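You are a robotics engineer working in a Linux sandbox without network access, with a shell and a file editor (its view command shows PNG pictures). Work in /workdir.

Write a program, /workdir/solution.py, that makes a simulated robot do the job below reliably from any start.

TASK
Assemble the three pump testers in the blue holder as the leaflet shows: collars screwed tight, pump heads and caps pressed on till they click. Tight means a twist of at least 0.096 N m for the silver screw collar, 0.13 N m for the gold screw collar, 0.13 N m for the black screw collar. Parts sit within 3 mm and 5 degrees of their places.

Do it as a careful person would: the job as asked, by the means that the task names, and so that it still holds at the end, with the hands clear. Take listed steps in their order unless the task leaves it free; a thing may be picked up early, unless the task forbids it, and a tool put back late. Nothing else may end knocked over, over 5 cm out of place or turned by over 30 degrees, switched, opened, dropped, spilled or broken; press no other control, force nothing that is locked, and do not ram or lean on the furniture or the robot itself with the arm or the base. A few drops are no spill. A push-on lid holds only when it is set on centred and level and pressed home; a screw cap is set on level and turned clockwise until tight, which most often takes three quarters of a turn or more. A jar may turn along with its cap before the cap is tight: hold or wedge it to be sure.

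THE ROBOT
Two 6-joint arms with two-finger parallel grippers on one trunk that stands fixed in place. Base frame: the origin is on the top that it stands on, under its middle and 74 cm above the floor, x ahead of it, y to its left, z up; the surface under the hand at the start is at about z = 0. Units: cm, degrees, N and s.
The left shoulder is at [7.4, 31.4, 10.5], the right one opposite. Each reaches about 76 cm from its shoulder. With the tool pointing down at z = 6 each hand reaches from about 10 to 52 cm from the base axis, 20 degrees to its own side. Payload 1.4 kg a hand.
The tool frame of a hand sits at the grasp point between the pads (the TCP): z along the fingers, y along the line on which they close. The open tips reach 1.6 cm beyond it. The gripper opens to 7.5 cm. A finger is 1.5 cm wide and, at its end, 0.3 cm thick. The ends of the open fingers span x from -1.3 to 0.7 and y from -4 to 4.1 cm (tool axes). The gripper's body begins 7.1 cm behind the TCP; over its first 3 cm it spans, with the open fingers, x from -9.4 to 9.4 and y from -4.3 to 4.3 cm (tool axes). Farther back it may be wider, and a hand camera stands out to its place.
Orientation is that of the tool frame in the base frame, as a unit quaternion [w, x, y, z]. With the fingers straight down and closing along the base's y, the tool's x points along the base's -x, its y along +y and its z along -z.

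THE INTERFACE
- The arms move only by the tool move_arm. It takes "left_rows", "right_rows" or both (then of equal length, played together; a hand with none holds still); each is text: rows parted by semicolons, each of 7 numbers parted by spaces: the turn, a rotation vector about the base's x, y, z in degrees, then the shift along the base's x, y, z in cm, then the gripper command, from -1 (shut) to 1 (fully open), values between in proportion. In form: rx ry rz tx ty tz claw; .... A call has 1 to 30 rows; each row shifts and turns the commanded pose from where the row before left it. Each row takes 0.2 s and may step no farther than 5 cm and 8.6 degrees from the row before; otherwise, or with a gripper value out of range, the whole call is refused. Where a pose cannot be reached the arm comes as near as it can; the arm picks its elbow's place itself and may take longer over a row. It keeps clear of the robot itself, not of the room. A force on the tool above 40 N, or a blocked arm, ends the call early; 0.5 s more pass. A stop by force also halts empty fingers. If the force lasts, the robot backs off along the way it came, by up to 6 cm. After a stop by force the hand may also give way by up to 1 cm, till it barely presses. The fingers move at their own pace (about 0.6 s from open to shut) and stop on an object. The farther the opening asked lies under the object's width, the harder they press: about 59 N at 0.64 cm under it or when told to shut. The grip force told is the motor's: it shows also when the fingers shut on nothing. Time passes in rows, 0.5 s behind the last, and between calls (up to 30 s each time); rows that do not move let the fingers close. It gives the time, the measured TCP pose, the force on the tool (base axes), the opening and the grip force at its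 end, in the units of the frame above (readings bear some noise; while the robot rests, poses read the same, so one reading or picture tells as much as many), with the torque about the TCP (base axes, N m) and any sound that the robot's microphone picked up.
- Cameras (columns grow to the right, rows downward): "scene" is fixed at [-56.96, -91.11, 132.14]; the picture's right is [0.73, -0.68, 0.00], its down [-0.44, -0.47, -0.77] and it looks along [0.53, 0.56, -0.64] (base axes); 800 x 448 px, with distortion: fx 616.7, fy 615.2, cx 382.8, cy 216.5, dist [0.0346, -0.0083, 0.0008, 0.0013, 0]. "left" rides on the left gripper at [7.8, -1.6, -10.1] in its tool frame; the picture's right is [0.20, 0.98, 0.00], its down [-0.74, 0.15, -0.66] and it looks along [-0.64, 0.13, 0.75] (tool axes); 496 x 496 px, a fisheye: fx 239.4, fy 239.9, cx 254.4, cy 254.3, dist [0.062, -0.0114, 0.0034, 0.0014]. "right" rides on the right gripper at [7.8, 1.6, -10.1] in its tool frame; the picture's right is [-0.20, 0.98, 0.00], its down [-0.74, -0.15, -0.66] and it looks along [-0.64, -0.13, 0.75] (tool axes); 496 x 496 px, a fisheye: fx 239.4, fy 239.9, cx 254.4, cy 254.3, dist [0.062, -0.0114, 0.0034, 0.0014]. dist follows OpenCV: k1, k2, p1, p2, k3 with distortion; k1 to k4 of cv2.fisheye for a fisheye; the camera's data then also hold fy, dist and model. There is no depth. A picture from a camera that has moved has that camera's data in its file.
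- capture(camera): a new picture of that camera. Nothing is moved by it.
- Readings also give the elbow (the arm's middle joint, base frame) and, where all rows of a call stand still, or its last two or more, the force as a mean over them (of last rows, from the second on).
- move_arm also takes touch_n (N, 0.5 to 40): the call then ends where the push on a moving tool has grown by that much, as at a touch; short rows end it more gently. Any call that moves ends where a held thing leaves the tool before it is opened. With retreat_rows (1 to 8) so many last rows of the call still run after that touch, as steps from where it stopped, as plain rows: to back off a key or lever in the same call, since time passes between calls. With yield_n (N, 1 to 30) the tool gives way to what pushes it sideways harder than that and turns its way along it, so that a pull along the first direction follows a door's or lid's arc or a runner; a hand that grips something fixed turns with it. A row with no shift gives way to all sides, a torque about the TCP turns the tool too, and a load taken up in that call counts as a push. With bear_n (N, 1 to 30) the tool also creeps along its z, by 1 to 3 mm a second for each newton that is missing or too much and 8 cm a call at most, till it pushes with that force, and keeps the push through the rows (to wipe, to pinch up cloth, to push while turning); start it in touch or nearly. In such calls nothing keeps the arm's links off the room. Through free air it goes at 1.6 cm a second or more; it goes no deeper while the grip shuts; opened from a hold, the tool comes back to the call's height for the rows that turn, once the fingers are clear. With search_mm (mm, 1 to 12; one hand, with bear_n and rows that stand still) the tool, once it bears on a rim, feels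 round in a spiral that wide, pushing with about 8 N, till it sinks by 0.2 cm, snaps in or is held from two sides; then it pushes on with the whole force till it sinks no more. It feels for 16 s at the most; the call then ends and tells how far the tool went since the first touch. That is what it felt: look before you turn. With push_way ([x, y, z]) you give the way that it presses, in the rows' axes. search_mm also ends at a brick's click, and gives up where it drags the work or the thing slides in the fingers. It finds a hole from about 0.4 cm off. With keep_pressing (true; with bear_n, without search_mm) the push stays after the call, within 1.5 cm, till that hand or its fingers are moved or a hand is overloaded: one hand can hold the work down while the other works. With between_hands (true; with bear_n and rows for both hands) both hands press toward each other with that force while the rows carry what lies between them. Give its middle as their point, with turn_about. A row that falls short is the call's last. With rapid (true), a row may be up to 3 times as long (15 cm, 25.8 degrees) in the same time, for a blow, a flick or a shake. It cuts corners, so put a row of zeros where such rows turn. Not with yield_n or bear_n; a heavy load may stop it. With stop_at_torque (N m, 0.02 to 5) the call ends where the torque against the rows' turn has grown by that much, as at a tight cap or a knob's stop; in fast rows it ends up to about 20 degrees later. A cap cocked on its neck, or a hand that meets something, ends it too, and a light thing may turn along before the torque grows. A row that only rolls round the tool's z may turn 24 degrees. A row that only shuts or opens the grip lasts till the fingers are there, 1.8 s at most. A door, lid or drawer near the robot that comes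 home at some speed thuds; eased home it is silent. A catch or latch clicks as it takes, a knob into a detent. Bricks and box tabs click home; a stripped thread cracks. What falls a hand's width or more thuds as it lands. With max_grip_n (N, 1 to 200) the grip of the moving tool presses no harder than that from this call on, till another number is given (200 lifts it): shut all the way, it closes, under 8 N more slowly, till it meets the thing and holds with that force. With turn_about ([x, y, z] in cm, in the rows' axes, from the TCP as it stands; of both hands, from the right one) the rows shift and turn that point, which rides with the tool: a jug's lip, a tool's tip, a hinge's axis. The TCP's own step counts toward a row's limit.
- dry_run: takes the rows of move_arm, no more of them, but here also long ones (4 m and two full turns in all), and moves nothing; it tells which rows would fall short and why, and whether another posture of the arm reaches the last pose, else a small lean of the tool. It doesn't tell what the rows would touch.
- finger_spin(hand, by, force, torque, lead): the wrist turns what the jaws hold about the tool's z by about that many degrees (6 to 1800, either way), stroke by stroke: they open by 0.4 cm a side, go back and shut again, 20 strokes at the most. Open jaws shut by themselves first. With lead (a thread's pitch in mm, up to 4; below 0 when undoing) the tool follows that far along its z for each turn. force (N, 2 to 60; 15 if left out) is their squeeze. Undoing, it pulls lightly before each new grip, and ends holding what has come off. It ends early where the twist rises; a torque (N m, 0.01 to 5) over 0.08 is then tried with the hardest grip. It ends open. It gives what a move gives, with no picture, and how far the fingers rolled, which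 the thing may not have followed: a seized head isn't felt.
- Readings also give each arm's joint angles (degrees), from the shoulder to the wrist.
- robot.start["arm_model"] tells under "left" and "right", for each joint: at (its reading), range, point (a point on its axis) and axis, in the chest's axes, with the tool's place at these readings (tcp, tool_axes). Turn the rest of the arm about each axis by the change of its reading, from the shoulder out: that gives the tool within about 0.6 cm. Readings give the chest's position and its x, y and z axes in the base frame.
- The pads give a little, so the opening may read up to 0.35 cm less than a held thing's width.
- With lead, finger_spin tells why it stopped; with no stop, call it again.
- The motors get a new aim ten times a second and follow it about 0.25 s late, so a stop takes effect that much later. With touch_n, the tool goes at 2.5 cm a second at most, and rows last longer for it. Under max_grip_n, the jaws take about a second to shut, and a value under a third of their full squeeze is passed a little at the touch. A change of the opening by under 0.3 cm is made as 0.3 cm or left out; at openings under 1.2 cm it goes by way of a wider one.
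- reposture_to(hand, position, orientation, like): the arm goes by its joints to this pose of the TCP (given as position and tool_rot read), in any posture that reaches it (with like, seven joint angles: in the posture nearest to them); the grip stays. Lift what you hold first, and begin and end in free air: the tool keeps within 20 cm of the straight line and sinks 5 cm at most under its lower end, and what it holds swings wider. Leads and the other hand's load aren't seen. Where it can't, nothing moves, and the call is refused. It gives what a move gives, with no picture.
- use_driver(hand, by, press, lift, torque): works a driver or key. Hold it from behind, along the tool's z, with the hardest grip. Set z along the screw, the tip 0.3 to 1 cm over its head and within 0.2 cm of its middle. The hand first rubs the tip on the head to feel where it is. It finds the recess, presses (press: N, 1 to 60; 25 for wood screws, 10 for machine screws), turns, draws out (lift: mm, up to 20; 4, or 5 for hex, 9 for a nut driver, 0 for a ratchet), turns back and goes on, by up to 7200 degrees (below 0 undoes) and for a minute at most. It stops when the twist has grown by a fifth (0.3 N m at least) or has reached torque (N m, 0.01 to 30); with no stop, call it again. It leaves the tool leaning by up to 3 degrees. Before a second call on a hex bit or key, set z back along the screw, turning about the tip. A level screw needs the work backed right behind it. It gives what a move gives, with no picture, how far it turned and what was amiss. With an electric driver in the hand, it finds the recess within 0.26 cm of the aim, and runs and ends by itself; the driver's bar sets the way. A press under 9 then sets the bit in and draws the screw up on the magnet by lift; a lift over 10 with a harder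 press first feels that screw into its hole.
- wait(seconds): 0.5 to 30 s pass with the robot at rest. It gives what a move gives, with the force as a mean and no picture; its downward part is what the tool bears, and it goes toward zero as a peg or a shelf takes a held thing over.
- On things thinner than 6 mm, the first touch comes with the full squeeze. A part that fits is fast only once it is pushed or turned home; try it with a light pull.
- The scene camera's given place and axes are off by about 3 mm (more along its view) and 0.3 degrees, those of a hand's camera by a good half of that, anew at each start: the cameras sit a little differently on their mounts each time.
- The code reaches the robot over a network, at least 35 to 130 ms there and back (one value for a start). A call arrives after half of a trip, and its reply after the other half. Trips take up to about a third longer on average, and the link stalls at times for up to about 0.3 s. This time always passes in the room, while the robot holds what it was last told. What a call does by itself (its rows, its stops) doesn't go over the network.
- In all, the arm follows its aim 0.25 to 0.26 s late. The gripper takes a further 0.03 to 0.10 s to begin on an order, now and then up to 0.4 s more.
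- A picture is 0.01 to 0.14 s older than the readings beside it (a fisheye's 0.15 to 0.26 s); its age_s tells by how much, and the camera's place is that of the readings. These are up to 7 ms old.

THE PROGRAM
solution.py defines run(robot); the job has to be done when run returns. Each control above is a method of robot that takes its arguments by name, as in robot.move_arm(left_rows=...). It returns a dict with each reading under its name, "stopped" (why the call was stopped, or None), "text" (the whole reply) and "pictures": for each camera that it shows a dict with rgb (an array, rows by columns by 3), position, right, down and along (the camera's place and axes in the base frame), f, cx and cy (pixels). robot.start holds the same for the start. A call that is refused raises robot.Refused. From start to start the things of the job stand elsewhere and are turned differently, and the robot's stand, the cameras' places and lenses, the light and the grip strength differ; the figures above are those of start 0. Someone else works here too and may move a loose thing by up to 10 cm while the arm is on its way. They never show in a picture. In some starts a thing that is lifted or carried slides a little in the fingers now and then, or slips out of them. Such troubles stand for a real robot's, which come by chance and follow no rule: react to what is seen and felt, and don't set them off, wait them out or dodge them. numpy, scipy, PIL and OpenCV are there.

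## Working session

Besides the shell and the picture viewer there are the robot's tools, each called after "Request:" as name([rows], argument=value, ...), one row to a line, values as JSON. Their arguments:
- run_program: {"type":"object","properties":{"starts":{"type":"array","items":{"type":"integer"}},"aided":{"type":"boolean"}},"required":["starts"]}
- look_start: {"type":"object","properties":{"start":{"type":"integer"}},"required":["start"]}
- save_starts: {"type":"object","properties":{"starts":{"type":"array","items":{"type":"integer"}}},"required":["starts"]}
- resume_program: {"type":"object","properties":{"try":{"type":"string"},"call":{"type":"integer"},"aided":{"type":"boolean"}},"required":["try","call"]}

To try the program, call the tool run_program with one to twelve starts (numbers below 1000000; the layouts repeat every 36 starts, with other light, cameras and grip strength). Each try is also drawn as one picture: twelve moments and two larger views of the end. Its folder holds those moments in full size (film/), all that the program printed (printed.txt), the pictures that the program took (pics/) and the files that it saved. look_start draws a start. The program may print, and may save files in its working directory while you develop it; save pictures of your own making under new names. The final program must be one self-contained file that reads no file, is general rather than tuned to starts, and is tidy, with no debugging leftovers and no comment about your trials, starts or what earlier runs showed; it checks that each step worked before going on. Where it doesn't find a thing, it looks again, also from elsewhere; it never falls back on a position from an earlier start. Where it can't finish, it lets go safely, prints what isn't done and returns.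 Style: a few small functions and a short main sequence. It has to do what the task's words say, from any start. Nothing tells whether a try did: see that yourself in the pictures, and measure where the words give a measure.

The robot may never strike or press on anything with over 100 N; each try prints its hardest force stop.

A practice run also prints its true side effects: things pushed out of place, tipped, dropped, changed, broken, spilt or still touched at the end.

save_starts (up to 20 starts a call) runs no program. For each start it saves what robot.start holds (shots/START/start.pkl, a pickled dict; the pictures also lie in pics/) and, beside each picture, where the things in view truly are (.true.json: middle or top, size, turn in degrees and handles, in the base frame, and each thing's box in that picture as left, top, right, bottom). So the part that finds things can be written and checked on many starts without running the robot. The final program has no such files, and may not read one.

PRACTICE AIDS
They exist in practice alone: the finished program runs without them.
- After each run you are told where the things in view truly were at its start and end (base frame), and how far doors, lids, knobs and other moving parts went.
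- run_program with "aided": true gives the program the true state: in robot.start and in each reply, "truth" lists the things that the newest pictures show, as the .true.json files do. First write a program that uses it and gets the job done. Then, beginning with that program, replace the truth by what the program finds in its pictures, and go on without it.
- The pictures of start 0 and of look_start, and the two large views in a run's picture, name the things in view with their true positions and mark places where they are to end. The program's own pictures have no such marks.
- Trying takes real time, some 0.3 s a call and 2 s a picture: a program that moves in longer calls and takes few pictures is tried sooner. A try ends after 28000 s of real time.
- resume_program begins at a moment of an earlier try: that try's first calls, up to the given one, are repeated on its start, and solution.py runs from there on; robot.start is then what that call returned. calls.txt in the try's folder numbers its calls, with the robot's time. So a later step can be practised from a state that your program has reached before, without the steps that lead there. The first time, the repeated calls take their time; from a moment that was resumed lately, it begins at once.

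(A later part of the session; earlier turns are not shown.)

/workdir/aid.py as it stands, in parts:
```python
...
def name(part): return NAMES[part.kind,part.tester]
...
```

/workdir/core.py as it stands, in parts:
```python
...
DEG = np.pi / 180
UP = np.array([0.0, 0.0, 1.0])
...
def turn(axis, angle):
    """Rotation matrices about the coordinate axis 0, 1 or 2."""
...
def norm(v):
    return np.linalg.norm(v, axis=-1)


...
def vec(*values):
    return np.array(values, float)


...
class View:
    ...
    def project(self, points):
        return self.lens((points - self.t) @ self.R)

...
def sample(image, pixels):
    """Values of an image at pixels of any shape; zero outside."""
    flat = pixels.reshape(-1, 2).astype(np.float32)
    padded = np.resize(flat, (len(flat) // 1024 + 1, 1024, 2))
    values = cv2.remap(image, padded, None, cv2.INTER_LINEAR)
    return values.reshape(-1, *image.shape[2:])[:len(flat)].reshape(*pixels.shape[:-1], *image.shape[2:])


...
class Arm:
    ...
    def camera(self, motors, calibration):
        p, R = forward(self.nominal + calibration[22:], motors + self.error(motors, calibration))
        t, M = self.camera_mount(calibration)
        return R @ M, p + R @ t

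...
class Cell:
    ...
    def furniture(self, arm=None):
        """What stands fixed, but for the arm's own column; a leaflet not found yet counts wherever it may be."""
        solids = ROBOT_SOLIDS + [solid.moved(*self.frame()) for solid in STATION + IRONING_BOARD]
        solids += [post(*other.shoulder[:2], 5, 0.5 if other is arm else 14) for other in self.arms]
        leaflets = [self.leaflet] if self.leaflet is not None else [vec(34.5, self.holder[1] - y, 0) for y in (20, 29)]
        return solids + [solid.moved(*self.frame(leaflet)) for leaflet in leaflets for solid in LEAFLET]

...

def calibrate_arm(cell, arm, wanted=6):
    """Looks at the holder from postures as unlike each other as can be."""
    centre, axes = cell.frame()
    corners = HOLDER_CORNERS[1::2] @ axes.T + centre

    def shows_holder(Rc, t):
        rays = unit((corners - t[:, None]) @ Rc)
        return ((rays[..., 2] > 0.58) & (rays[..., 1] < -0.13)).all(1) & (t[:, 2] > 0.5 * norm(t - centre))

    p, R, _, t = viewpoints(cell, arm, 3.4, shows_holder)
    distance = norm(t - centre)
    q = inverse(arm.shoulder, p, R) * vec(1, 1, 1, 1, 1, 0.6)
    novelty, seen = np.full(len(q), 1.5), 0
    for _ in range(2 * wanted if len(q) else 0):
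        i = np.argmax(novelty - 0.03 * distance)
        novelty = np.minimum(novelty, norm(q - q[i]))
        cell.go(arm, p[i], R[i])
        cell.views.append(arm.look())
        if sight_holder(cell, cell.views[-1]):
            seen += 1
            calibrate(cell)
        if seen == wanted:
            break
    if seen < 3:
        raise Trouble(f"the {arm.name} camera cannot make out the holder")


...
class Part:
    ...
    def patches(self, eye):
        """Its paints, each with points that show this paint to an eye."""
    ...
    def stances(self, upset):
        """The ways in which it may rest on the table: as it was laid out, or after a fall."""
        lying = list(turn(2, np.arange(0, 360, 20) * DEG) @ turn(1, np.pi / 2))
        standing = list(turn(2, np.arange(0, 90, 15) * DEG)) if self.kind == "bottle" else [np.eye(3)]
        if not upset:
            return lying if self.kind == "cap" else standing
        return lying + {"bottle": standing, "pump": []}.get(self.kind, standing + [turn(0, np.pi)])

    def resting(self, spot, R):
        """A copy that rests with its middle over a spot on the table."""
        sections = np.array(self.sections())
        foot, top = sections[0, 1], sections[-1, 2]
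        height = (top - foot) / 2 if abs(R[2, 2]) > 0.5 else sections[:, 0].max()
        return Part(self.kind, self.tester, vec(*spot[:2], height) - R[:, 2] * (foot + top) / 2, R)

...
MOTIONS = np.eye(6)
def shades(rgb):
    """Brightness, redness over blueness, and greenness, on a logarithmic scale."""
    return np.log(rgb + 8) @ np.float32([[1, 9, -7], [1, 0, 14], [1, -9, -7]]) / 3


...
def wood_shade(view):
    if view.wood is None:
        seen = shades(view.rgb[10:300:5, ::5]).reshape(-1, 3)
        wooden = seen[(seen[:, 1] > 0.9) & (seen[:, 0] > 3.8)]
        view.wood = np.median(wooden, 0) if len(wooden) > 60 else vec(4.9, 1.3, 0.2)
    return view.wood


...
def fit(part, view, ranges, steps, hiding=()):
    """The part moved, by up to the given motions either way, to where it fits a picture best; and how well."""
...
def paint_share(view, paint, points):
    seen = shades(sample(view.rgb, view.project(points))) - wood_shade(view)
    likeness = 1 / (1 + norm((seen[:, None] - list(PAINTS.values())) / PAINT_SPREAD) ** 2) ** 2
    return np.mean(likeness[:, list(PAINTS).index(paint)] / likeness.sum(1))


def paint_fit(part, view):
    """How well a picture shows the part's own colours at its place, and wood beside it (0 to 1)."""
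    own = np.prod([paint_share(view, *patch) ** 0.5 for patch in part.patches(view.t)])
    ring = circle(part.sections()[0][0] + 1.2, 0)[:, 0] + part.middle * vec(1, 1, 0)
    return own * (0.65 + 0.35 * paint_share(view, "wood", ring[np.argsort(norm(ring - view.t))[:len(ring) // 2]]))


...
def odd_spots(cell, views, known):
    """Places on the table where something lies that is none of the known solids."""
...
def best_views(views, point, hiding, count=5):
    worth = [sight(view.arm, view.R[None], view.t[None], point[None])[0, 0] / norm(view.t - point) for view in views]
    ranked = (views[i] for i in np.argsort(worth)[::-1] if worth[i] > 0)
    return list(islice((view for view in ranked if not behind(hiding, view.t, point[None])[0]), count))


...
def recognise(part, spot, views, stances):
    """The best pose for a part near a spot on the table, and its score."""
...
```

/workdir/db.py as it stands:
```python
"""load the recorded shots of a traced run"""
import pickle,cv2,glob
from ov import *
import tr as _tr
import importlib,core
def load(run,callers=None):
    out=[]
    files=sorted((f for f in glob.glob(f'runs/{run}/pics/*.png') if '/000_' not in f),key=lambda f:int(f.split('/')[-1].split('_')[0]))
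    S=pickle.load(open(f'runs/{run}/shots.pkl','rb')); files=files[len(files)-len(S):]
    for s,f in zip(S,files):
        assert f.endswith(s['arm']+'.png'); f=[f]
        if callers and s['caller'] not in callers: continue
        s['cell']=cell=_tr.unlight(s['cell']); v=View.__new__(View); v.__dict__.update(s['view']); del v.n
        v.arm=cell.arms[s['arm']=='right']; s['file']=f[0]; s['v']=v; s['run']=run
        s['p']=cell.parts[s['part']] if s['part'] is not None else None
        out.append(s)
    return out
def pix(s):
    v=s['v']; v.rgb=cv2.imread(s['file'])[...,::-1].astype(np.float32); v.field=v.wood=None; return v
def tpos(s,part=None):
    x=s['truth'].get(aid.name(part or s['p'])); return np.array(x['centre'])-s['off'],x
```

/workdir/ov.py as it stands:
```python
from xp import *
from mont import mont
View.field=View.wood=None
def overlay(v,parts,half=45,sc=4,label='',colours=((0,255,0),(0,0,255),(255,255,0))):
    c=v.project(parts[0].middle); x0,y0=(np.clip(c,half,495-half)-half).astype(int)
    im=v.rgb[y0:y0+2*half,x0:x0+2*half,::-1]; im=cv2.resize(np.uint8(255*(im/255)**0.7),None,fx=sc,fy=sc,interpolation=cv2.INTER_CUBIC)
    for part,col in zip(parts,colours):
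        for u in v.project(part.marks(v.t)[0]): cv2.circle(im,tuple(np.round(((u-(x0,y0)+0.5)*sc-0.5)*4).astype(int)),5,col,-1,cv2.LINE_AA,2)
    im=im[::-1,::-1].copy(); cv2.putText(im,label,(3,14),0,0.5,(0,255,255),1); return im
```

```bash
cd /workdir; grep -v "^\S* \S*    \(travel\|settle\|line\|push\|grip\)\|look " runs/027_start44/trace.txt | cut -c1-190 | head -40; echo; grep "PECK\|PICK\|HOLD\|SLID\|Trying" runs/027_start42/trace.txt | cut -c1-175
```

```text
[95 139]   orient serum bottle 3.2
[95 139]   orient cleanser bottle 1.6
[95 139]   orient serum cap 9.8
[95 139]   orient foundation cap 22.2
[95 139]   orient cleanser cap 15.7
[95 139] holder [30.29 -2.08 -0.  ] off [1.31 0.08 0.  ] leaflet [ 43.09 -23.58  -0.  ] 28
[95 139]    serum bottle [ 22.5  -30.33   4.1 ] T-B [-0.11  0.05  0.  ] tilt 0/0 3.2
[95 139]    foundation bottle None  0.0
[95 139]    cleanser bottle [ 15.25 -47.08   5.3 ] T-B [-0.16  0.2   0.  ] tilt 0/0 1.6
[95 139]    serum pump [36.71 22.91  8.45] T-B [-0.03  0.01  0.05] tilt 0/0 0.0
[95 139]    foundation pump [36.72 34.91  7.95] T-B [-0.04  0.01  0.05] tilt 0/0 0.0
[95 139]    cleanser pump [36.72 28.91  7.25] T-B [-0.03  0.01  0.05] tilt 0/0 0.0
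[95 139]    serum collar [ 17.75 -36.83   0.9 ] T-B [-0.06  0.15  0.  ] tilt 0/0 0.0
[95 139]    foundation collar [ 38.5  -11.08   0.9 ] T-B [0.19 0.1  0.  ] tilt 0/0 0.0
[95 139]    cleanser collar [ 14.5  -11.83   0.9 ] T-B [0.09 0.05 0.  ] tilt 0/0 0.0
[95 139]    serum head [12.5  33.42  0.8 ] T-B [-0.01 -0.1   0.  ] tilt 0/0 0.0
[95 139]    foundation head [11.75 21.42  0.8 ] T-B [0.04 0.   0.  ] tilt 0/0 0.0
[95 139]    cleanser head [22.   32.42  0.8 ] T-B [ 0.09 -0.2   0.  ] tilt 0/0 0.0
[95 139]    serum cap [20.25 14.67  1.45] T-B [ 0.04  0.05 -0.05] tilt 90/90 9.8
[95 139]    foundation cap [13.5   0.92  1.59] T-B [ 0.09 -0.1   0.01] tilt 90/90 22.2
[95 139]    cleanser cap [ 30.5  -39.08   1.74] T-B [ 0.09 -0.1   0.06] tilt 90/90 15.7
[95 139] SEARCH foundation bottle
[210 346] Stopping: the foundation bottle is not to be found.
[213 355] Not done: serum bottle, foundation bottle, cleanser bottle, serum pump, foundation pump, cleanser pump, serum collar, foundation collar, cleanser collar, serum head, foundation hea
[213 355] cpu 50

[98 146] PICK serum bottle left at [26.25 -7.78  4.1 ] grasp 0 pitch 15 spin 0 score 0.99  T-B [-0.  -0.1  0. ] tilt 0/0
[107 188]   HOLD serum bottle held [1.28 0.06 5.61] T-B [ 0.28 -0.03 -0.02] (along -0.28 across 0.01) tilt 0/0
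[123 216]   PECK serum bottle gate 2.45 -> -1.82 True stirs 0 off along 0.24 across 0.05 TRUE [ 0.01 -0.    0.3 ] tilt 1
[131 224] PICK cleanser bottle left at [ 17.   -11.28   5.3 ] grasp 0 pitch 15 spin 180 score 0.99  T-B [-0.15  0.    0.  ] tilt 0/0
[139 238]   HOLD cleanser bottle held [2.01 0.08 8.12] T-B [-0.02 -0.25 -0.05] (along -0.21 across -0.14) tilt 0/0
[154 264]   PECK cleanser bottle gate 2.45 -> -1.98 True stirs 0 off along 0.07 across 0.04 TRUE [-0.01  0.1   0.3 ] tilt 0
[162 272] PICK foundation bottle left at [ 15.25 -29.53   4.6 ] grasp 1 pitch 55 spin 150 score 0.42 RELAY [17.34 -9.25  4.6 ] T-B [-0.1   0.25  0.  ] tilt 0/0
[165 284] Trying again: the foundation bottle lies otherwise than thought.
[167 287] PICK foundation bottle left at [ 15.61 -28.37   4.6 ] grasp 1 pitch 60 spin 165 score 0.36 RELAY [21.55 44.6   4.6 ] T-B [-0.46 -0.91  0.  ] tilt 0/0
[177 310]   HOLD foundation bottle held [7.4  0.14 5.12] T-B [-0.25 -0.4   0.04] (along -0.42 across -0.21) tilt 0/0
[187 334] PICK foundation bottle left at [21.41 44.59  4.6 ] grasp 0 pitch 15 spin 90 score 0.99  T-B [0.13 0.43 0.  ] tilt 0/0
[196 351]   HOLD foundation bottle held [1.57 0.12 6.66] T-B [-0.11 -0.04 -0.02] (along 0.11 across -0.04) tilt 1/0
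[210 376]   PECK foundation bottle gate 2.45 -> -0.13 False stirs 0 off along 0.16 across -0.20 TRUE [ 0.3  -0.31  2.6 ] tilt 1
[214 384]   PECK foundation bottle gate 2.45 -> -0.16 False stirs 0 off along 0.20 across -0.26 TRUE [ 0.1  -0.42  2.6 ] tilt 1
[219 393]   PECK foundation bottle gate 2.45 -> -0.14 False stirs 0 off along 0.16 across -0.16 TRUE [ 0.5  -0.31  2.6 ] tilt 1
[225 402]   PECK foundation bottle gate 2.45 -> -0.13 False stirs 0 off along 0.17 across -0.10 TRUE [ 0.3  -0.41  2.6 ] tilt 1
[230 411]   PECK foundation bottle gate 2.45 -> -0.20 False stirs 0 off along 0.23 across -0.08 TRUE [ 0.3  -0.11  2.6 ] tilt 1
[234 419]   PECK foundation bottle gate 2.45 -> -0.15 False stirs 0 off along 0.10 across -0.10 TRUE [-0.  -0.4  2.6] tilt 1
[241 429]   PECK foundation bottle gate 2.45 -> -0.22 False stirs 0 off along 0.15 across -0.06 TRUE [ 0.1 -0.   2.6] tilt 1
[248 443]   PECK foundation bottle gate 2.45 -> -0.16 False stirs 0 off along 0.09 across -0.23 TRUE [ 0.4  -0.62  2.6 ] tilt 1
[252 451]   PECK foundation bottle gate 2.45 -> -0.20 False stirs 0 off along 0.21 across -0.06 TRUE [ 0.5  -0.01  2.6 ] tilt 1
[259 462]   PECK foundation bottle gate 2.45 -> -0.15 False stirs 0 off along 0.17 across -0.22 TRUE [-0.1  -0.41  2.6 ] tilt 1
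[263 469]   PECK foundation bottle gate 2.45 -> -0.17 False stirs 0 off along 0.19 across -0.14 TRUE [ 0.7  -0.22  2.6 ] tilt 2
[268 478]   PECK foundation bottle gate 2.45 -> -0.17 False stirs 0 off along 0.19 across -0.22 TRUE [-0.1  -0.62  2.6 ] tilt 1
[279 497]   PECK foundation bottle gate 2.45 -> -1.97 True stirs 0 off along 0.23 across -0.13 TRUE [-0.1 -0.   0.8] tilt 1
[289 508] PICK serum pump left at [32.49 38.21  8.45] grasp 0 pitch 30 spin 0 score 1.00  T-B [-0.04  0.01  0.05] tilt 0/0
[298 526]   HOLD serum pump held [0.71 0.09 2.03] T-B [-0.06  0.1   0.01] (along 0.06 across 0.09) tilt 0/0
[312 551]   PECK serum pump gate 7.20 -> -1.81 True stirs 0 off along 0.42 across -0.09 TRUE [ 0.43 -0.18  5.25] tilt 1
[322 567]   PECK serum pump gate 2.00 -> -1.72 True stirs 0 off along 0.46 across -0.06 TRUE [ 0.5  -0.08  0.15] tilt 1
[330 575] PICK foundation pump left at [32.5  50.21  7.95] grasp 0 pitch 30 spin 0 score 1.00  T-B [-0.06  0.01  0.05] tilt 0/0
[339 591]   HOLD foundation pump held [0.74 0.08 1.87] T-B [ 0.09  0.1  -0.11] (along -0.09 across 0.10) tilt 2/0
[355 622]   PECK foundation pump gate 8.20 -> -1.45 True stirs 0 off along 0.39 across -0.17 TRUE [ 0.39 -0.36  6.65] tilt 2
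[365 639]   PECK foundation pump gate 2.00 -> -1.74 True stirs 0 off along 0.31 across -0.06 TRUE [ 0.15 -0.17  0.05] tilt 2
[373 647] PICK cleanser pump left at [32.5  44.21  7.25] grasp 0 pitch 30 spin 0 score 1.00  T-B [-0.05  0.01  0.05] tilt 0/0
[381 660]   HOLD cleanser pump held [0.69 0.12 2.01] T-B [-0.16  0.13 -0.02] (along 0.16 across 0.13) tilt 0/0
[393 683]   PECK cleanser pump gate 9.60 -> 0.04 False stirs 0 off along 0.42 across -0.05 TRUE [ 0.64 -0.43  9.65] tilt 2
[400 694]   PECK cleanser pump gate 9.60 -> -1.98 True stirs 0 off along 0.52 across -0.20 TRUE [ 0.39 -0.39  7.65] tilt 3
[413 718]   PECK cleanser pump gate 2.00 -> -1.42 True stirs 0 off along 0.13 across 0.13 TRUE [ 0.22 -0.03  0.55] tilt 2
[422 728] PICK serum collar left at [ 23.   -16.78   0.9 ] grasp 0 pitch 15 spin 270 score 0.99  T-B [0.15 0.2  0.  ] tilt 0/0
[431 743]   HOLD serum collar held [ 0.4  -0.03  2.4 ] T-B [ 0.07 -0.53  0.05] (along -0.53 across 0.07) tilt 0/0
[448 775]   PECK serum collar gate 2.70 -> -1.01 True stirs 0 off along 0.29 across -0.04 TRUE [-0.13 -0.01  1.2 ] tilt 1
[459 799]   PECK serum collar gate 1.40 -> 0.34 False stirs 4 off along 0.07 across 0.01 TRUE [-0.34  0.05  1.3 ] tilt 2
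[474 833]   PECK serum collar gate 1.40 -> -0.32 False stirs 4 off along 0.60 across -0.02 TRUE [-0.2   0.06  0.7 ] tilt 2
[487 864]   PECK serum collar gate 1.40 -> -0.20 False stirs 4 off along -0.26 across 0.14 TRUE [-0.2   0.19  0.8 ] tilt 2
[500 894]   PECK serum collar gate 1.40 -> -0.25 False stirs 4 off along 0.01 across 0.37 TRUE [-0.34  0.06  0.7 ] tilt 3
[514 926]   PECK serum collar gate 1.40 -> -0.29 False stirs 4 off along 0.05 across -0.23 TRUE [-0.34  0.18  0.7 ] tilt 3
[527 956]   PECK serum collar gate 1.40 -> -0.17 False stirs 4 off along 0.16 across 0.33 TRUE [-0.56 -0.01  0.7 ] tilt 5
[540 987]   PECK serum collar gate 1.40 -> -0.22 False stirs 4 off along 0.22 across -0.35 TRUE [-0.56  0.12  0.7 ] tilt 5
[543 989] Trying again: the serum collar does not go in.
[557 1017] PICK foundation collar left at [11.5  16.47  0.9 ] grasp 0 pitch 15 spin 330 score 0.99  T-B [-0.05 -0.05  0.  ] tilt 0/0
[568 1037]   HOLD foundation collar held [0.33 0.18 2.34] T-B [-0.15 -0.07 -0.05] (along 0.10 across -0.14) tilt 0/0
[581 1058]   PECK foundation collar gate 2.70 -> -1.26 True stirs 0 off along 0.21 across 0.22 TRUE [0.4  0.12 1.7 ] tilt 1
[594 1086]   PECK foundation collar gate 1.40 -> -0.90 True stirs 4 off along -0.19 across 0.27 TRUE [-0.    0.11  0.7 ] tilt 1
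[664 1190] PICK cleanser collar left at [33.75 -0.78  0.9 ] grasp 0 pitch 15 spin 0 score 0.99  T-B [0.3 0.1 0. ] tilt 0/0
[672 1204]   HOLD cleanser collar held [0.44 0.03 2.55] T-B [0.54 0.07 0.01] (along -0.54 across 0.07) tilt 1/0
[689 1240]   PECK cleanser collar gate 2.70 -> -0.92 True stirs 4 off along -0.27 across 0.04 TRUE [-0.52  0.04  1.5 ] tilt 1
[701 1264]   PECK cleanser collar gate 1.40 -> -0.49 True stirs 3 off along 0.18 across 0.13 TRUE [-0.08  0.13  0.6 ] tilt 1
[781 1388] PICK serum collar left at [ 23.37 -14.31   0.9 ] grasp 0 pitch 15 spin 0 score 0.99  T-B [-8.12  6.53  0.6 ] tilt 90/0
[784 1391] Trying again: the serum collar is not where it was.
[845 1479] Trying again: no way to take hold of the serum collar.
[847 1489] Trying again: no way to take hold of the serum collar.
[849 1494] Trying again: no way to take hold of the serum collar.
[850 1498] Trying again: no way to take hold of the serum collar.
```

```bash
cd /workdir && grep "PECK\|PICK\|HOLD\|SLID\|Trying\|as_seen feel" runs/027_start62/trace.txt | sed 's/  */ /g; s/stirs/st/; s/off along/off/; s/across //g; s/as_seen feel_in shift/AS/' | cut -c1-150 | awk '!/PECK/ || NR%2==0 || /True/' | head -120
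```

```text
[95 150] PICK serum bottle left at [22.75 -3.31 4.1 ] grasp 0 pitch 15 spin 180 score 0.99 T-B [-0.13 0. 0. ] tilt 0/0
[105 192] HOLD serum bottle held [ 1.27 -0. 5.85] T-B [-0.04 0.14 -0.01] (along 0.13 -0.06) tilt 1/0
[113 205] AS [ 0.03 -0.04 0.01] edges 149 
[117 213] PECK serum bottle gate 2.45 -> -0.20 False st 0 off 0.60 0.15 TRUE [0.77 0.02 2.6 ] tilt 0
[130 240] PECK serum bottle gate 2.45 -> -0.26 False st 0 off 0.68 0.17 TRUE [1.07 0.01 2.6 ] tilt 0
[147 273] PECK serum bottle gate 2.45 -> -0.23 False st 0 off 0.54 0.19 TRUE [0.77 0.22 2.6 ] tilt 0
[160 296] PECK serum bottle gate 2.45 -> -0.26 False st 0 off 0.65 0.13 TRUE [0.67 0.11 2.6 ] tilt 0
[175 328] PECK serum bottle gate 2.45 -> -0.25 False st 0 off 0.58 0.20 TRUE [0.97 0.31 2.6 ] tilt 0
[189 354] PECK serum bottle gate 2.45 -> -0.25 False st 0 off 0.58 0.13 TRUE [1.17 0.02 2.6 ] tilt 0
[204 382] PECK serum bottle gate 2.45 -> -0.28 False st 0 off 0.47 0.13 TRUE [0.27 0.2 2.6 ] tilt 0
[216 407] PECK serum bottle gate 2.45 -> -0.26 False st 0 off 0.66 0.18 TRUE [1.27 0.21 2.6 ] tilt 0
[232 438] PECK serum bottle gate 2.45 -> -0.26 False st 0 off 0.65 0.15 TRUE [1.47 0.02 2.6 ] tilt 0
[246 464] PECK serum bottle gate 2.45 -> -0.29 False st 0 off 0.63 0.18 TRUE [0.87 0.52 2.6 ] tilt 1
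[258 488] PECK serum bottle gate 2.45 -> -0.28 False st 0 off 0.58 0.18 TRUE [0.57 0.51 2.6 ] tilt 0
[261 491] Trying again: the serum bottle does not go in.
[277 519] PICK foundation bottle left at [12.25 -8.56 4.6 ] grasp 0 pitch 15 spin 90 score 0.99 T-B [-0.33 0.15 0. ] tilt 0/0
[287 544] HOLD foundation bottle held [1.71 0. 6.71] T-B [-0.16 0.21 0.06] (along 0.17 -0.20) tilt 1/0
[295 556] AS [ 0.07 -0.07 0.15] edges 83 
[306 580] PECK foundation bottle gate 2.45 -> -0.64 False st 0 off 0.29 -0.44 TRUE [ 0.4 -0.54 2.6 ] tilt 0
[322 610] PECK foundation bottle gate 2.45 -> -0.66 False st 0 off 0.30 -0.44 TRUE [ 0.6 -0.74 2.6 ] tilt 0
[335 637] PECK foundation bottle gate 2.45 -> -0.64 False st 0 off 0.14 -0.51 TRUE [ 0.3 -0.75 2.6 ] tilt 0
[352 669] PECK foundation bottle gate 2.45 -> -0.66 False st 0 off 0.35 -0.34 TRUE [ 0.8 -0.63 2.6 ] tilt 0
[368 699] PECK foundation bottle gate 2.45 -> -0.67 False st 0 off 0.22 -0.52 TRUE [ 0.2 -0.63 2.6 ] tilt 0
[381 724] PECK foundation bottle gate 2.45 -> -0.69 False st 0 off 0.29 -0.41 TRUE [ 0.21 -0.73 2.6 ] tilt 0
[395 749] PECK foundation bottle gate 2.45 -> -0.70 False st 0 off 0.23 -0.41 TRUE [ 0.91 -0.73 2.6 ] tilt 0
[413 784] PECK foundation bottle gate 2.45 -> -0.71 False st 0 off 0.40 -0.50 TRUE [ 0. -0.63 2.6 ] tilt 0
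[429 817] PECK foundation bottle gate 2.45 -> -0.71 False st 0 off 0.35 -0.40 TRUE [ 0.61 -0.92 2.6 ] tilt 0
[448 854] PECK foundation bottle gate 2.45 -> -0.69 False st 0 off 0.27 -0.35 TRUE [ 0.41 -0.81 2.6 ] tilt 1
[456 867] Trying again: the foundation bottle does not go in.
[471 892] PICK cleanser bottle left at [35.75 -4.56 5.3 ] grasp 0 pitch 15 spin 180 score 0.99 T-B [0.07 0.05 0. ] tilt 0/0
[481 913] HOLD cleanser bottle held [ 1.84 -0.05 8.09] T-B [-0.11 -0.07 -0.03] (along 0.01 -0.13) tilt 1/0
[490 927] AS [0.01 0.1 0.09] edges 149 
[496 941] PECK cleanser bottle gate 2.45 -> 0.03 False st 0 off 0.38 0.40 TRUE [0.53 0.33 2.6 ] tilt 1
[508 966] PECK cleanser bottle gate 2.45 -> 0.03 False st 0 off 0.43 0.40 TRUE [0.83 0.32 2.6 ] tilt 1
[519 986] PECK cleanser bottle gate 2.45 -> 0.02 False st 0 off 0.46 0.50 TRUE [0.62 0.54 2.6 ] tilt 0
[529 1003] PECK cleanser bottle gate 2.45 -> 0.01 False st 0 off 0.39 0.41 TRUE [0.32 0.43 2.6 ] tilt 0
[539 1024] PECK cleanser bottle gate 2.45 -> 0.02 False st 0 off 0.34 0.41 TRUE [0.73 0.44 2.6 ] tilt 0
[553 1050] PECK cleanser bottle gate 2.45 -> 0.03 False st 0 off 0.49 0.40 TRUE [1.03 0.33 2.6 ] tilt 0
[561 1067] PECK cleanser bottle gate 2.45 -> -1.67 True st 0 off 0.38 0.30 TRUE [0.03 0.01 0.9 ] tilt 1
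[571 1080] PICK serum bottle left at [26.87 57.07 4.1 ] grasp 0 pitch 15 spin 90 score 0.99 T-B [-0.25 -0.08 0. ] tilt 0/0
[581 1101] HOLD serum bottle held [ 1.21 -0.02 5.54] T-B [ 0.01 0.07 -0.06] (along 0.03 0.07) tilt 0/0
[590 1116] AS [-0. -0.07 0.15] edges 54 
[597 1130] PECK serum bottle gate 2.45 -> -0.01 False st 0 off 0.09 -0.36 TRUE [-0.2 -0.4 2.6] tilt 1
[607 1147] PECK serum bottle gate 2.45 -> -0.01 False st 0 off 0.17 -0.38 TRUE [ 0. -0.61 2.6 ] tilt 1
[617 1167] PECK serum bottle gate 2.45 -> 0.00 False st 0 off 0.12 -0.35 TRUE [-0.2 -0.6 2.6] tilt 1
[630 1191] PECK serum bottle gate 2.45 -> -0.01 False st 0 off 0.07 -0.46 TRUE [ 0.2 -0.71 2.6 ] tilt 1
[643 1215] PECK serum bottle gate 2.45 -> 0.01 False st 0 off 0.05 -0.41 TRUE [-0.5 -0.42 2.6 ] tilt 1
[652 1233] PECK serum bottle gate 2.45 -> 0.01 False st 0 off 0.01 -0.50 TRUE [-0.6 -0.72 2.6 ] tilt 1
[667 1262] PECK serum bottle gate 2.45 -> -0.01 False st 0 off 0.14 -0.44 TRUE [ 0.41 -0.71 2.6 ] tilt 1
[678 1282] PECK serum bottle gate 2.45 -> 0.01 False st 0 off 0.04 -0.40 TRUE [-0.7 -0.42 2.6 ] tilt 1
[689 1304] PECK serum bottle gate 2.45 -> 0.02 False st 0 off 0.15 -0.53 TRUE [-0.09 -0.93 2.6 ] tilt 1
[699 1321] PECK serum bottle gate 2.45 -> -1.70 True st 0 off 0.11 -0.44 TRUE [-0.1 0.01 0.9 ] tilt 1
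[709 1333] PICK foundation bottle left at [20.76 -4.79 4.6 ] grasp 0 pitch 15 spin 180 score 0.99 T-B [0.05 0.18 0. ] tilt 0/0
[719 1352] HOLD foundation bottle held [1.51 0.07 6.65] T-B [-0.34 0.02 -0.08] (along 0.26 -0.22) tilt 1/0
[728 1367] AS [0.01 0.04 0.06] edges 95 
[738 1388] PECK foundation bottle gate 2.45 -> -0.22 False st 0 off 0.50 0.27 TRUE [0.6 0.12 2.6 ] tilt 1
[751 1413] PECK foundation bottle gate 2.45 -> -0.18 False st 0 off 0.52 0.33 TRUE [ 0.9 -0.07 2.6 ] tilt 1
[762 1436] PECK foundation bottle gate 2.45 -> -0.22 False st 0 off 0.60 0.20 TRUE [ 0.7 -0.09 2.6 ] tilt 1
[775 1459] PECK foundation bottle gate 2.45 -> -0.21 False st 0 off 0.41 0.37 TRUE [ 0.9 -0.07 2.6 ] tilt 1
[790 1488] PECK foundation bottle gate 2.45 -> -0.22 False st 0 off 0.42 0.44 TRUE [0.3 0.24 2.6 ] tilt 1
[803 1515] PECK foundation bottle gate 2.45 -> -0.25 False st 0 off 0.39 0.24 TRUE [ 0.3 -0.19 2.6 ] tilt 1
[817 1541] PECK foundation bottle gate 2.45 -> -0.24 False st 0 off 0.47 0.40 TRUE [1.2 0.03 2.6 ] tilt 1
[832 1568] PECK foundation bottle gate 2.45 -> -1.72 True st 0 off 0.33 0.20 TRUE [0. 0.01 1.1 ] tilt 1
[843 1582] PICK serum pump left at [37.24 43.21 8.45] grasp 0 pitch 30 spin 0 score 1.00 T-B [ 0.07 -0.02 0.05] tilt 0/0
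[851 1596] HOLD serum pump held [ 0.62 -0.09 2.18] T-B [0.13 0.11 0.12] (along -0.14 0.11) tilt 0/0
[859 1609] AS [-0.07 -0.01 -0.03] edges 97 
[865 1622] PECK serum pump gate 7.20 -> -1.68 True st 0 off 0.54 -0.31 TRUE [ 0.34 -0.41 5.45] tilt 1
[870 1627] AS [-0.04 0.01 -0.05] edges 98 
[877 1644] PECK serum pump gate 2.00 -> -1.88 True st 0 off 0.48 -0.24 TRUE [ 0.2 -0.19 -0.05] tilt 0
[885 1652] PICK foundation pump left at [37.21 55.21 7.95] grasp 0 pitch 30 spin 0 score 1.00 T-B [ 0.11 -0.02 0.05] tilt 0/0
[893 1666] HOLD foundation pump held [ 0.81 -0.1 1.99] T-B [ 0.19 0.08 -0.05] (along -0.19 0.08) tilt 3/0
[901 1679] AS [0.11 0.04 0.14] edges 55 
[906 1692] PECK foundation pump gate 8.20 -> 0.05 False st 0 off 0.26 -0.35 TRUE [ 0.06 -0.65 8.25] tilt 3
[915 1704] SLID
[915 1704] Trying again: the foundation pump has tilted in the fingers.
[927 1722] AS [ 0. -0. -0.] edges 0 
[935 1738] SLID
[935 1738] Trying again: the foundation pump has tilted in the fingers.
[946 1750] AS [ 0. -0. -0.] edges 0 
[952 1765] PECK foundation pump gate 8.20 -> -1.79 True st 0 off 0.23 0.34 TRUE [-36.98 -5.72 7.15] tilt 4
[957 1771] AS [ 0. -0. -0.] edges 0 
[965 1789] PECK foundation pump gate 2.00 -> -1.29 True st 0 off 0.21 -0.21 TRUE [-36.78 -6.64 1.55] tilt 7
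[972 1800] PICK cleanser pump left at [37.23 49.21 7.25] grasp 0 pitch 30 spin 0 score 1.00 T-B [ 0.09 -0.02 0.05] tilt 0/0
[982 1819] HOLD cleanser pump held [ 0.63 -0.04 2.18] T-B [0.06 0.12 0.07] (along -0.06 0.12) tilt 0/0
[991 1836] AS [ 0.13 -0.05 0.38] edges 27 
[998 1852] PECK cleanser pump gate 9.60 -> -1.81 True st 0 off 0.55 -0.30 TRUE [ 0.46 -0.67 7.95] tilt 1
[1003 1858] AS [ 0.16 -0.09 0.22] edges 36 
[1008 1870] PECK cleanser pump gate 2.00 -> -1.35 True st 0 off 0.32 0.04 TRUE [ 0.13 -0.1 0.65] tilt 2
[1017 1880] PICK foundation pump left at [37.21 55.21 7.95] grasp 0 pitch 30 spin 300 score 0.93 T-B [0.01 0.08 0.05] tilt 0/0
[1027 1901] HOLD foundation pump held [ 0.69 -0.04 1.99] T-B [0.09 0.29 0.06] (along -0.22 0.20) tilt 0/0
[1035 1915] AS [-0.01 0.02 0.03] edges 89 
[1039 1924] PECK foundation pump gate 8.20 -> -1.77 True st 0 off 0.68 0.05 TRUE [ 0.53 -0.07 6.25] tilt 2
[1044 1930] AS [0. 0.01 0.02] edges 90 
[1048 1940] PECK foundation pump gate 2.00 -> -1.48 True st 0 off 0.54 0.02 TRUE [ 0.31 -0.06 0.35] tilt 1
[1057 1950] PICK foundation collar left at [15. 11.69 0.9 ] grasp 0 pitch 15 spin 0 score 0.99 T-B [ 0.02 -0.1 0. ] tilt 0/0
[1067 1968] HOLD foundation collar held [0.29 0.03 2.4 ] T-B [-0.21 -0.12 -0.05] (along 0.21 -0.13) tilt 0/0
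[1075 1979] AS [-0.08 0.11 0.02] edges 90 
[1080 1990] PECK foundation collar gate 2.70 -> -1.12 True st 0 off 0.27 0.41 TRUE [0.47 0.43 1.9 ] tilt 1
[1085 1994] AS [-0.01 0.06 0.04] edges 83 
[1106 2046] PECK foundation collar gate 1.40 -> -1.10 True st 3 off 0.09 0.11 TRUE [-0.05 0.09 0.6 ] tilt 1
[1184 2161] PICK cleanser collar left at [ 17. -18.06 0.9 ] grasp 0 pitch 15 spin 225 score 0.99 T-B [0.02 0.15 0. ] tilt 0/0
[1194 2180] HOLD cleanser collar held [0.41 0.12 2.63] T-B [0.12 0.3 0.06] (along 0.29 -0.12) tilt 0/0
[1202 2193] AS [ 0.25 -0.07 0.27] edges 46 
[1206 2201] PECK cleanser collar gate 2.70 -> -1.06 True st 0 off 0.11 -0.29 TRUE [ 0.57 -0.63 2.4 ] tilt 1
[1211 2206] AS [ 0.15 -0.06 0.27] edges 46 
[1218 2226] PECK cleanser collar gate 1.40 -> -0.76 True st 3 off 0.19 0.16 TRUE [ 0.48 -0.17 1.5 ] tilt 1
[1322 2387] PICK serum collar left at [ 34. -15.56 0.9 ] grasp 0 pitch 25 spin 270 score 0.87 T-B [0.02 0.05 0. ] tilt 0/0
[1332 2405] HOLD serum collar held [ 0.65 -0. 2.32] T-B [-0.07 0.07 0.02] (along 0.07 -0.07) tilt 0/0
[1340 2418] AS [-0.08 -0.06 -0.07] edges 95 
[1345 2430] PECK serum collar gate 2.70 -> -1.34 True st 1 off 0.47 -0.31 TRUE [ 0.55 -0.42 1.6 ] tilt 1
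[1350 2435] AS [-0.01 0.04 -0.08] edges 90 
[1359 2462] PECK serum collar gate 1.40 -> -0.34 False st 4 off -0.02 0.17 TRUE [0.05 0.08 1.3 ] tilt 0
[1371 2489] PECK serum collar gate 1.40 -> -0.98 True st 3 off 0.51 0.09 TRUE [0.12 0.02 0.6 ] tilt 1
[1446 2610] PICK foundation head left at [14.75 46.44 0.8 ] grasp 0 pitch 15 spin 0 score 0.99 T-B [-0.13 0.15 0. ] tilt 0/0
[1455 2626] HOLD foundation head held [ 0.15 -0.06 1.85] T-B [-0.22 0.22 -0.05] (along 0.22 0.22) tilt 0/0
[1464 2640] AS [ 0.22 -0.02 0.2 ] edges 66 
[1475 2671] PECK foundation head gate 0.85 -> -0.40 True st 4 off 0.14 0.11 TRUE [ 0.2 -0.11 0.8 ] tilt 2
[1490 2685] Trying again: the foundation head does not click.
```

```bash
cd /workdir && grep "PICK\|!!\|Trying" runs/027_start67/trace.txt | cut -c1-260 | tail -42 | grep -v "heard\|snap" | head -40; sed -n '/PICK serum head/,/Trying/p' runs/027_start67/trace.txt | grep "HOLD\|PECK\|stir\|lower\|as_seen" | head -12 | cut -c1-150
```

```text
[867 1437]   !! stops so far: 1, the hardest at 40 N | stopped: None
[868 1438]   !! stops so far: 1, the hardest at 40 N | stopped: None
[869 1439]   !! stops so far: 1, the hardest at 40 N | stopped: None
[870 1440]   !! stops so far: 1, the hardest at 40 N | stopped: None
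[872 1442]   !! stops so far: 1, the hardest at 40 N | stopped: None
[873 1443]   !! stops so far: 1, the hardest at 40 N | stopped: None
[874 1444]   !! stops so far: 1, the hardest at 40 N | stopped: None
[875 1445]   !! stops so far: 1, the hardest at 40 N | stopped: None
[876 1445] PICK cleanser head right at [12.5  27.02  0.8 ] grasp 0 pitch 45 spin 135 score 0.24  T-B [ 0.09 -0.05  0.  ] tilt 0/0
[877 1455]   !! stops so far: 1, the hardest at 40 N | stopped: None
[878 1462]   !! stops so far: 1, the hardest at 40 N | stopped: None
[879 1463]   !! right hand out of reach, approached as far as the arm can: row 2 (row 2: the arm would meet the other arm; short by 0.9 cm and 2.0 degrees)|stops so far: 1, the hardest at 40 N | stopped: None
[879 1463] Trying again: the right arm was stopped on its way: None.
[880 1463]   !! stops so far: 1, the hardest at 40 N | stopped: None
[881 1464]   !! right hand out of reach, approached as far as the arm can: row 1 (row 1: the arm would meet the other arm; short by 0.5 cm and 0.0 degrees)|stops so far: 1, the hardest at 40 N | stopped: None
[881 1464] PICK cleanser head right at [12.5  27.02  0.8 ] grasp 0 pitch 45 spin 135 score 0.14  T-B [ 0.09 -0.05  0.  ] tilt 0/0
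[882 1471]   !! right hand out of reach, approached as far as the arm can: row 1 (row 1: the arm would meet the other arm; short by 1.1 cm and 3.0 degrees)|stops so far: 1, the hardest at 40 N | stopped: None
[882 1471] Trying again: the right arm was stopped on its way: None.
[883 1472]   !! stops so far: 1, the hardest at 40 N | stopped: None
[884 1473]   !! right hand out of reach, approached as far as the arm can: row 2 (row 2: the arm would meet the other arm; short by 0.6 cm and 1.0 degrees)|stops so far: 1, the hardest at 40 N | stopped: None
[884 1473] PICK cleanser head right at [12.5  27.02  0.8 ] grasp 0 pitch 45 spin 135 score 0.09  T-B [ 0.09 -0.05  0.  ] tilt 0/0
[885 1481]   !! stops so far: 1, the hardest at 40 N | stopped: None
[886 1482]   !! stops so far: 1, the hardest at 40 N | stopped: None
[888 1483]   !! right hand out of reach, approached as far as the arm can: row 1 (row 1: the arm would meet the other arm; short by 1.4 cm and 1.0 degrees)|stops so far: 1, the hardest at 40 N | stopped: None
[889 1484]   !! right hand out of reach, approached as far as the arm can: row 4 (row 4: the arm would meet the other arm; short by 2.8 cm and 3.0 degrees)|stops so far: 1, the hardest at 40 N | stopped: None
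[889 1484] Trying again: the fingers are held up on their way to the cleanser head.
[890 1485]   !! stops so far: 1, the hardest at 40 N | stopped: None
[891 1486]   !! right hand out of reach, approached as far as the arm can: row 1 (row 1: the arm would meet the robot's body; short by 0.5 cm and 0.0 degrees)|stops so far: 1, the hardest at 40 N | stopped: None
[891 1486] PICK cleanser head right at [12.22 26.94  0.8 ] grasp 0 pitch 45 spin 135 score 0.04  T-B [ 0.17 -0.17  0.  ] tilt 0/0
[892 1494]   !! right hand out of reach, approached as far as the arm can: row 5 (row 5: the arm would meet the other arm; short by 2.7 cm and 5.0 degrees)|stops so far: 1, the hardest at 40 N | stopped: None
[892 1494] Trying again: the right arm was stopped on its way: None.
[893 1494]   !! stops so far: 1, the hardest at 40 N | stopped: None
[894 1496]   !! stops so far: 1, the hardest at 40 N | stopped: None
[894 1496] PICK cleanser head right at [12.22 26.94  0.8 ] grasp 0 pitch 45 spin 135 score 0.02  T-B [ 0.17 -0.17  0.  ] tilt 0/0
[895 1504]   !! right hand out of reach, approached as far as the arm can: row 4 (row 4: the arm would meet the other arm; short by 0.6 cm and 1.0 degrees)|stops so far: 1, the hardest at 40 N | stopped: None
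[895 1504] Trying again: the right arm was stopped on its way: None.
[896 1505]   !! stops so far: 1, the hardest at 40 N | stopped: None
[897 1506]   !! right hand out of reach, approached as far as the arm can: row 2 (row 2: the arm would meet the other arm; short by 1.9 cm and 3.0 degrees)|stops so far: 1, the hardest at 40 N | stopped: None
[897 1506] PICK cleanser head right at [12.22 26.94  0.8 ] grasp 0 pitch 45 spin 135 score 0.01  T-B [ 0.17 -0.17  0.  ] tilt 0/0
[898 1514]   !! right hand out of reach, approached as far as the arm can: row 1 (row 1: the arm would meet the other arm; short by 1.1 cm and 3.0 degrees)|stops so far: 1, the hardest at 40 N | stopped: None
[789 1312]   HOLD serum head held [ 0.07 -0.12  1.8 ] T-B [-0.43 -0.11 -0.06] (along 0.30 across 0.32) tilt 0/0
[797 1322]   as_seen feel_in shift [-0.1  -0.04  0.05] edges 62 
[799 1327]    line lower [31.14 26.78 13.63] f 2.5 miss [0.11 0.02 0.21] rot [-0.03 -0.45  0.06] F [ 0.3 -1.1  0.3] w 1.38 
[800 1328]    line lower [31.14 26.78 13.31] f 2.5 miss [ 0.18 -0.03  0.38] rot [-0.2  -1.05  0.03] F [ 1.8 -0.4  1.2] w 1.38 
[801 1330]    line lower [31.14 26.78 12.84] f 2.5 miss [ 0.14 -0.05 -0.06] rot [-0.15 -0.54  0.28] F [ 0.7 -0.2  3. ] w 1.38 
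[801 1330]    lower peck -> 0.46 TRUE [0.3  0.29 0.8 ] tilt 0
[802 1334]    stir [31.4  26.8  11.12] TRUE [0.12 0.2  0.8 ] tilt 0
[803 1337]    stir [31.42 26.74 11.11] TRUE [0.17 0.11 0.8 ] tilt 1
[804 1341]    stir [31.54 26.73 11.14] TRUE [0.09 0.06 0.8 ] tilt 0
[805 1344]    stir [31.61 26.71 11.12] TRUE [0.   0.01 0.8 ] tilt 0
[805 1344]   PECK serum head gate 0.85 -> -0.38 True stirs 4 off along -0.15 across -0.17 TRUE [0.   0.01 0.8 ] tilt 0
[808 1347]    line lower [31.35 26.7  12.81] f 2.5 miss [ 0.15  0.01 -0.1 ] rot [-0.   -0.12  0.28] F [1.5 0.3 4.8] w 1.36 
```

```bash
cd /workdir && cat > m4.py <<'E'
from db import *
import core,sys
run=sys.argv[1]; name=sys.argv[2]
S=load(run,('calibrate_arm','survey'))[:int(sys.argv[3])]
cell=S[-1]['cell']
last=load(run)[-1]['cell']
for s in S:
    v=pix(s); v.arm=last.arms[s['arm']=='right']; v.R,v.t=v.arm.camera(v.motors,v.arm.calibration)
views=[s['v'] for s in S]; cell=last
part=[p for p in cell.parts if str(p)==name][0]
T=None
for s in S[::-1]:
    if aid.name(part) in s['truth']: x=s['truth'][aid.name(part)]; break
T=np.array(x['centre'])-load(run)[-1]['off']; print(T,x['yaw'])
known=cell.furniture()
spots=odd_spots(cell,views,known); d=norm((spots-T)[:,:2]); print(len(spots),'nearest',np.argsort(d)[:3],np.sort(d)[:3])
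g=part.resting(T,turn(2,x['yaw']*DEG)); near=best_views(views,T*vec(1,1,0)+UP,known)
ims=[]
for v in near:
    f,sc=fit(g,v,0.6*MOTIONS[:2],(9,9))
    print('%.2f'%sc,'paint %.2f'%paint_fit(f,v),[(round(paint_share(v,*p),2),(shades(sample(v.rgb,v.project(p[1])))-wood_shade(v)).mean(0).round(2)) for p in g.patches(v.t)],wood_shade(v))
    u=v.project(T).astype(int); im=cv2.copyMakeBorder(np.uint8(v.rgb),70,70,70,70,0)[u[1]:u[1]+140,u[0]:u[0]+140]; ims.append(cv2.resize(im,(280,280)))
for i in np.argsort(d)[:2]: r=recognise(part,spots[i],best_views(views,spots[i]+UP,known),part.stances(False)); print(r[1],r[0] and r[0].middle)
cv2.imwrite('v/a.png',np.hstack(ims)[...,::-1])
E
python3 m4.py 027_start44 "foundation bottle" 28
```

```text
[ 23.09 -15.48   4.6 ] 154.0
34 nearest [12 29  0] [2.93 7.77 9.33]
0.43 paint 0.49 [(np.float64(0.72), array([-0.1 ,  0.34, -0.18], dtype=float32)), (np.float64(0.43), array([-0.14,  0.42, -0.18], dtype=float32))] [4.74 1.29 0.28]
0.41 paint 0.40 [(np.float64(0.57), array([-0.28,  0.37, -0.28], dtype=float32)), (np.float64(0.51), array([-0.19,  0.34, -0.18], dtype=float32))] [4.63 1.49 0.3 ]
0.44 paint 0.62 [(np.float64(0.78), array([-0.05,  0.41, -0.17], dtype=float32)), (np.float64(0.57), array([ 0.11,  0.25, -0.21], dtype=float32))] [4.79 1.27 0.27]
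0.38 paint 0.63 [(np.float64(0.72), array([-0.45,  0.35, -0.17], dtype=float32)), (np.float64(0.81), array([-0.2 ,  0.45, -0.21], dtype=float32))] [4.89 1.32 0.29]
0.48 paint 0.55 [(np.float64(0.76), array([-0.26,  0.7 , -0.42], dtype=float32)), (np.float64(0.59), array([-0.18,  0.31, -0.22], dtype=float32))] [4.8  1.34 0.32]
0.0 None
0.11812170767246931 [ 26.75 -21.33   4.6 ]
```

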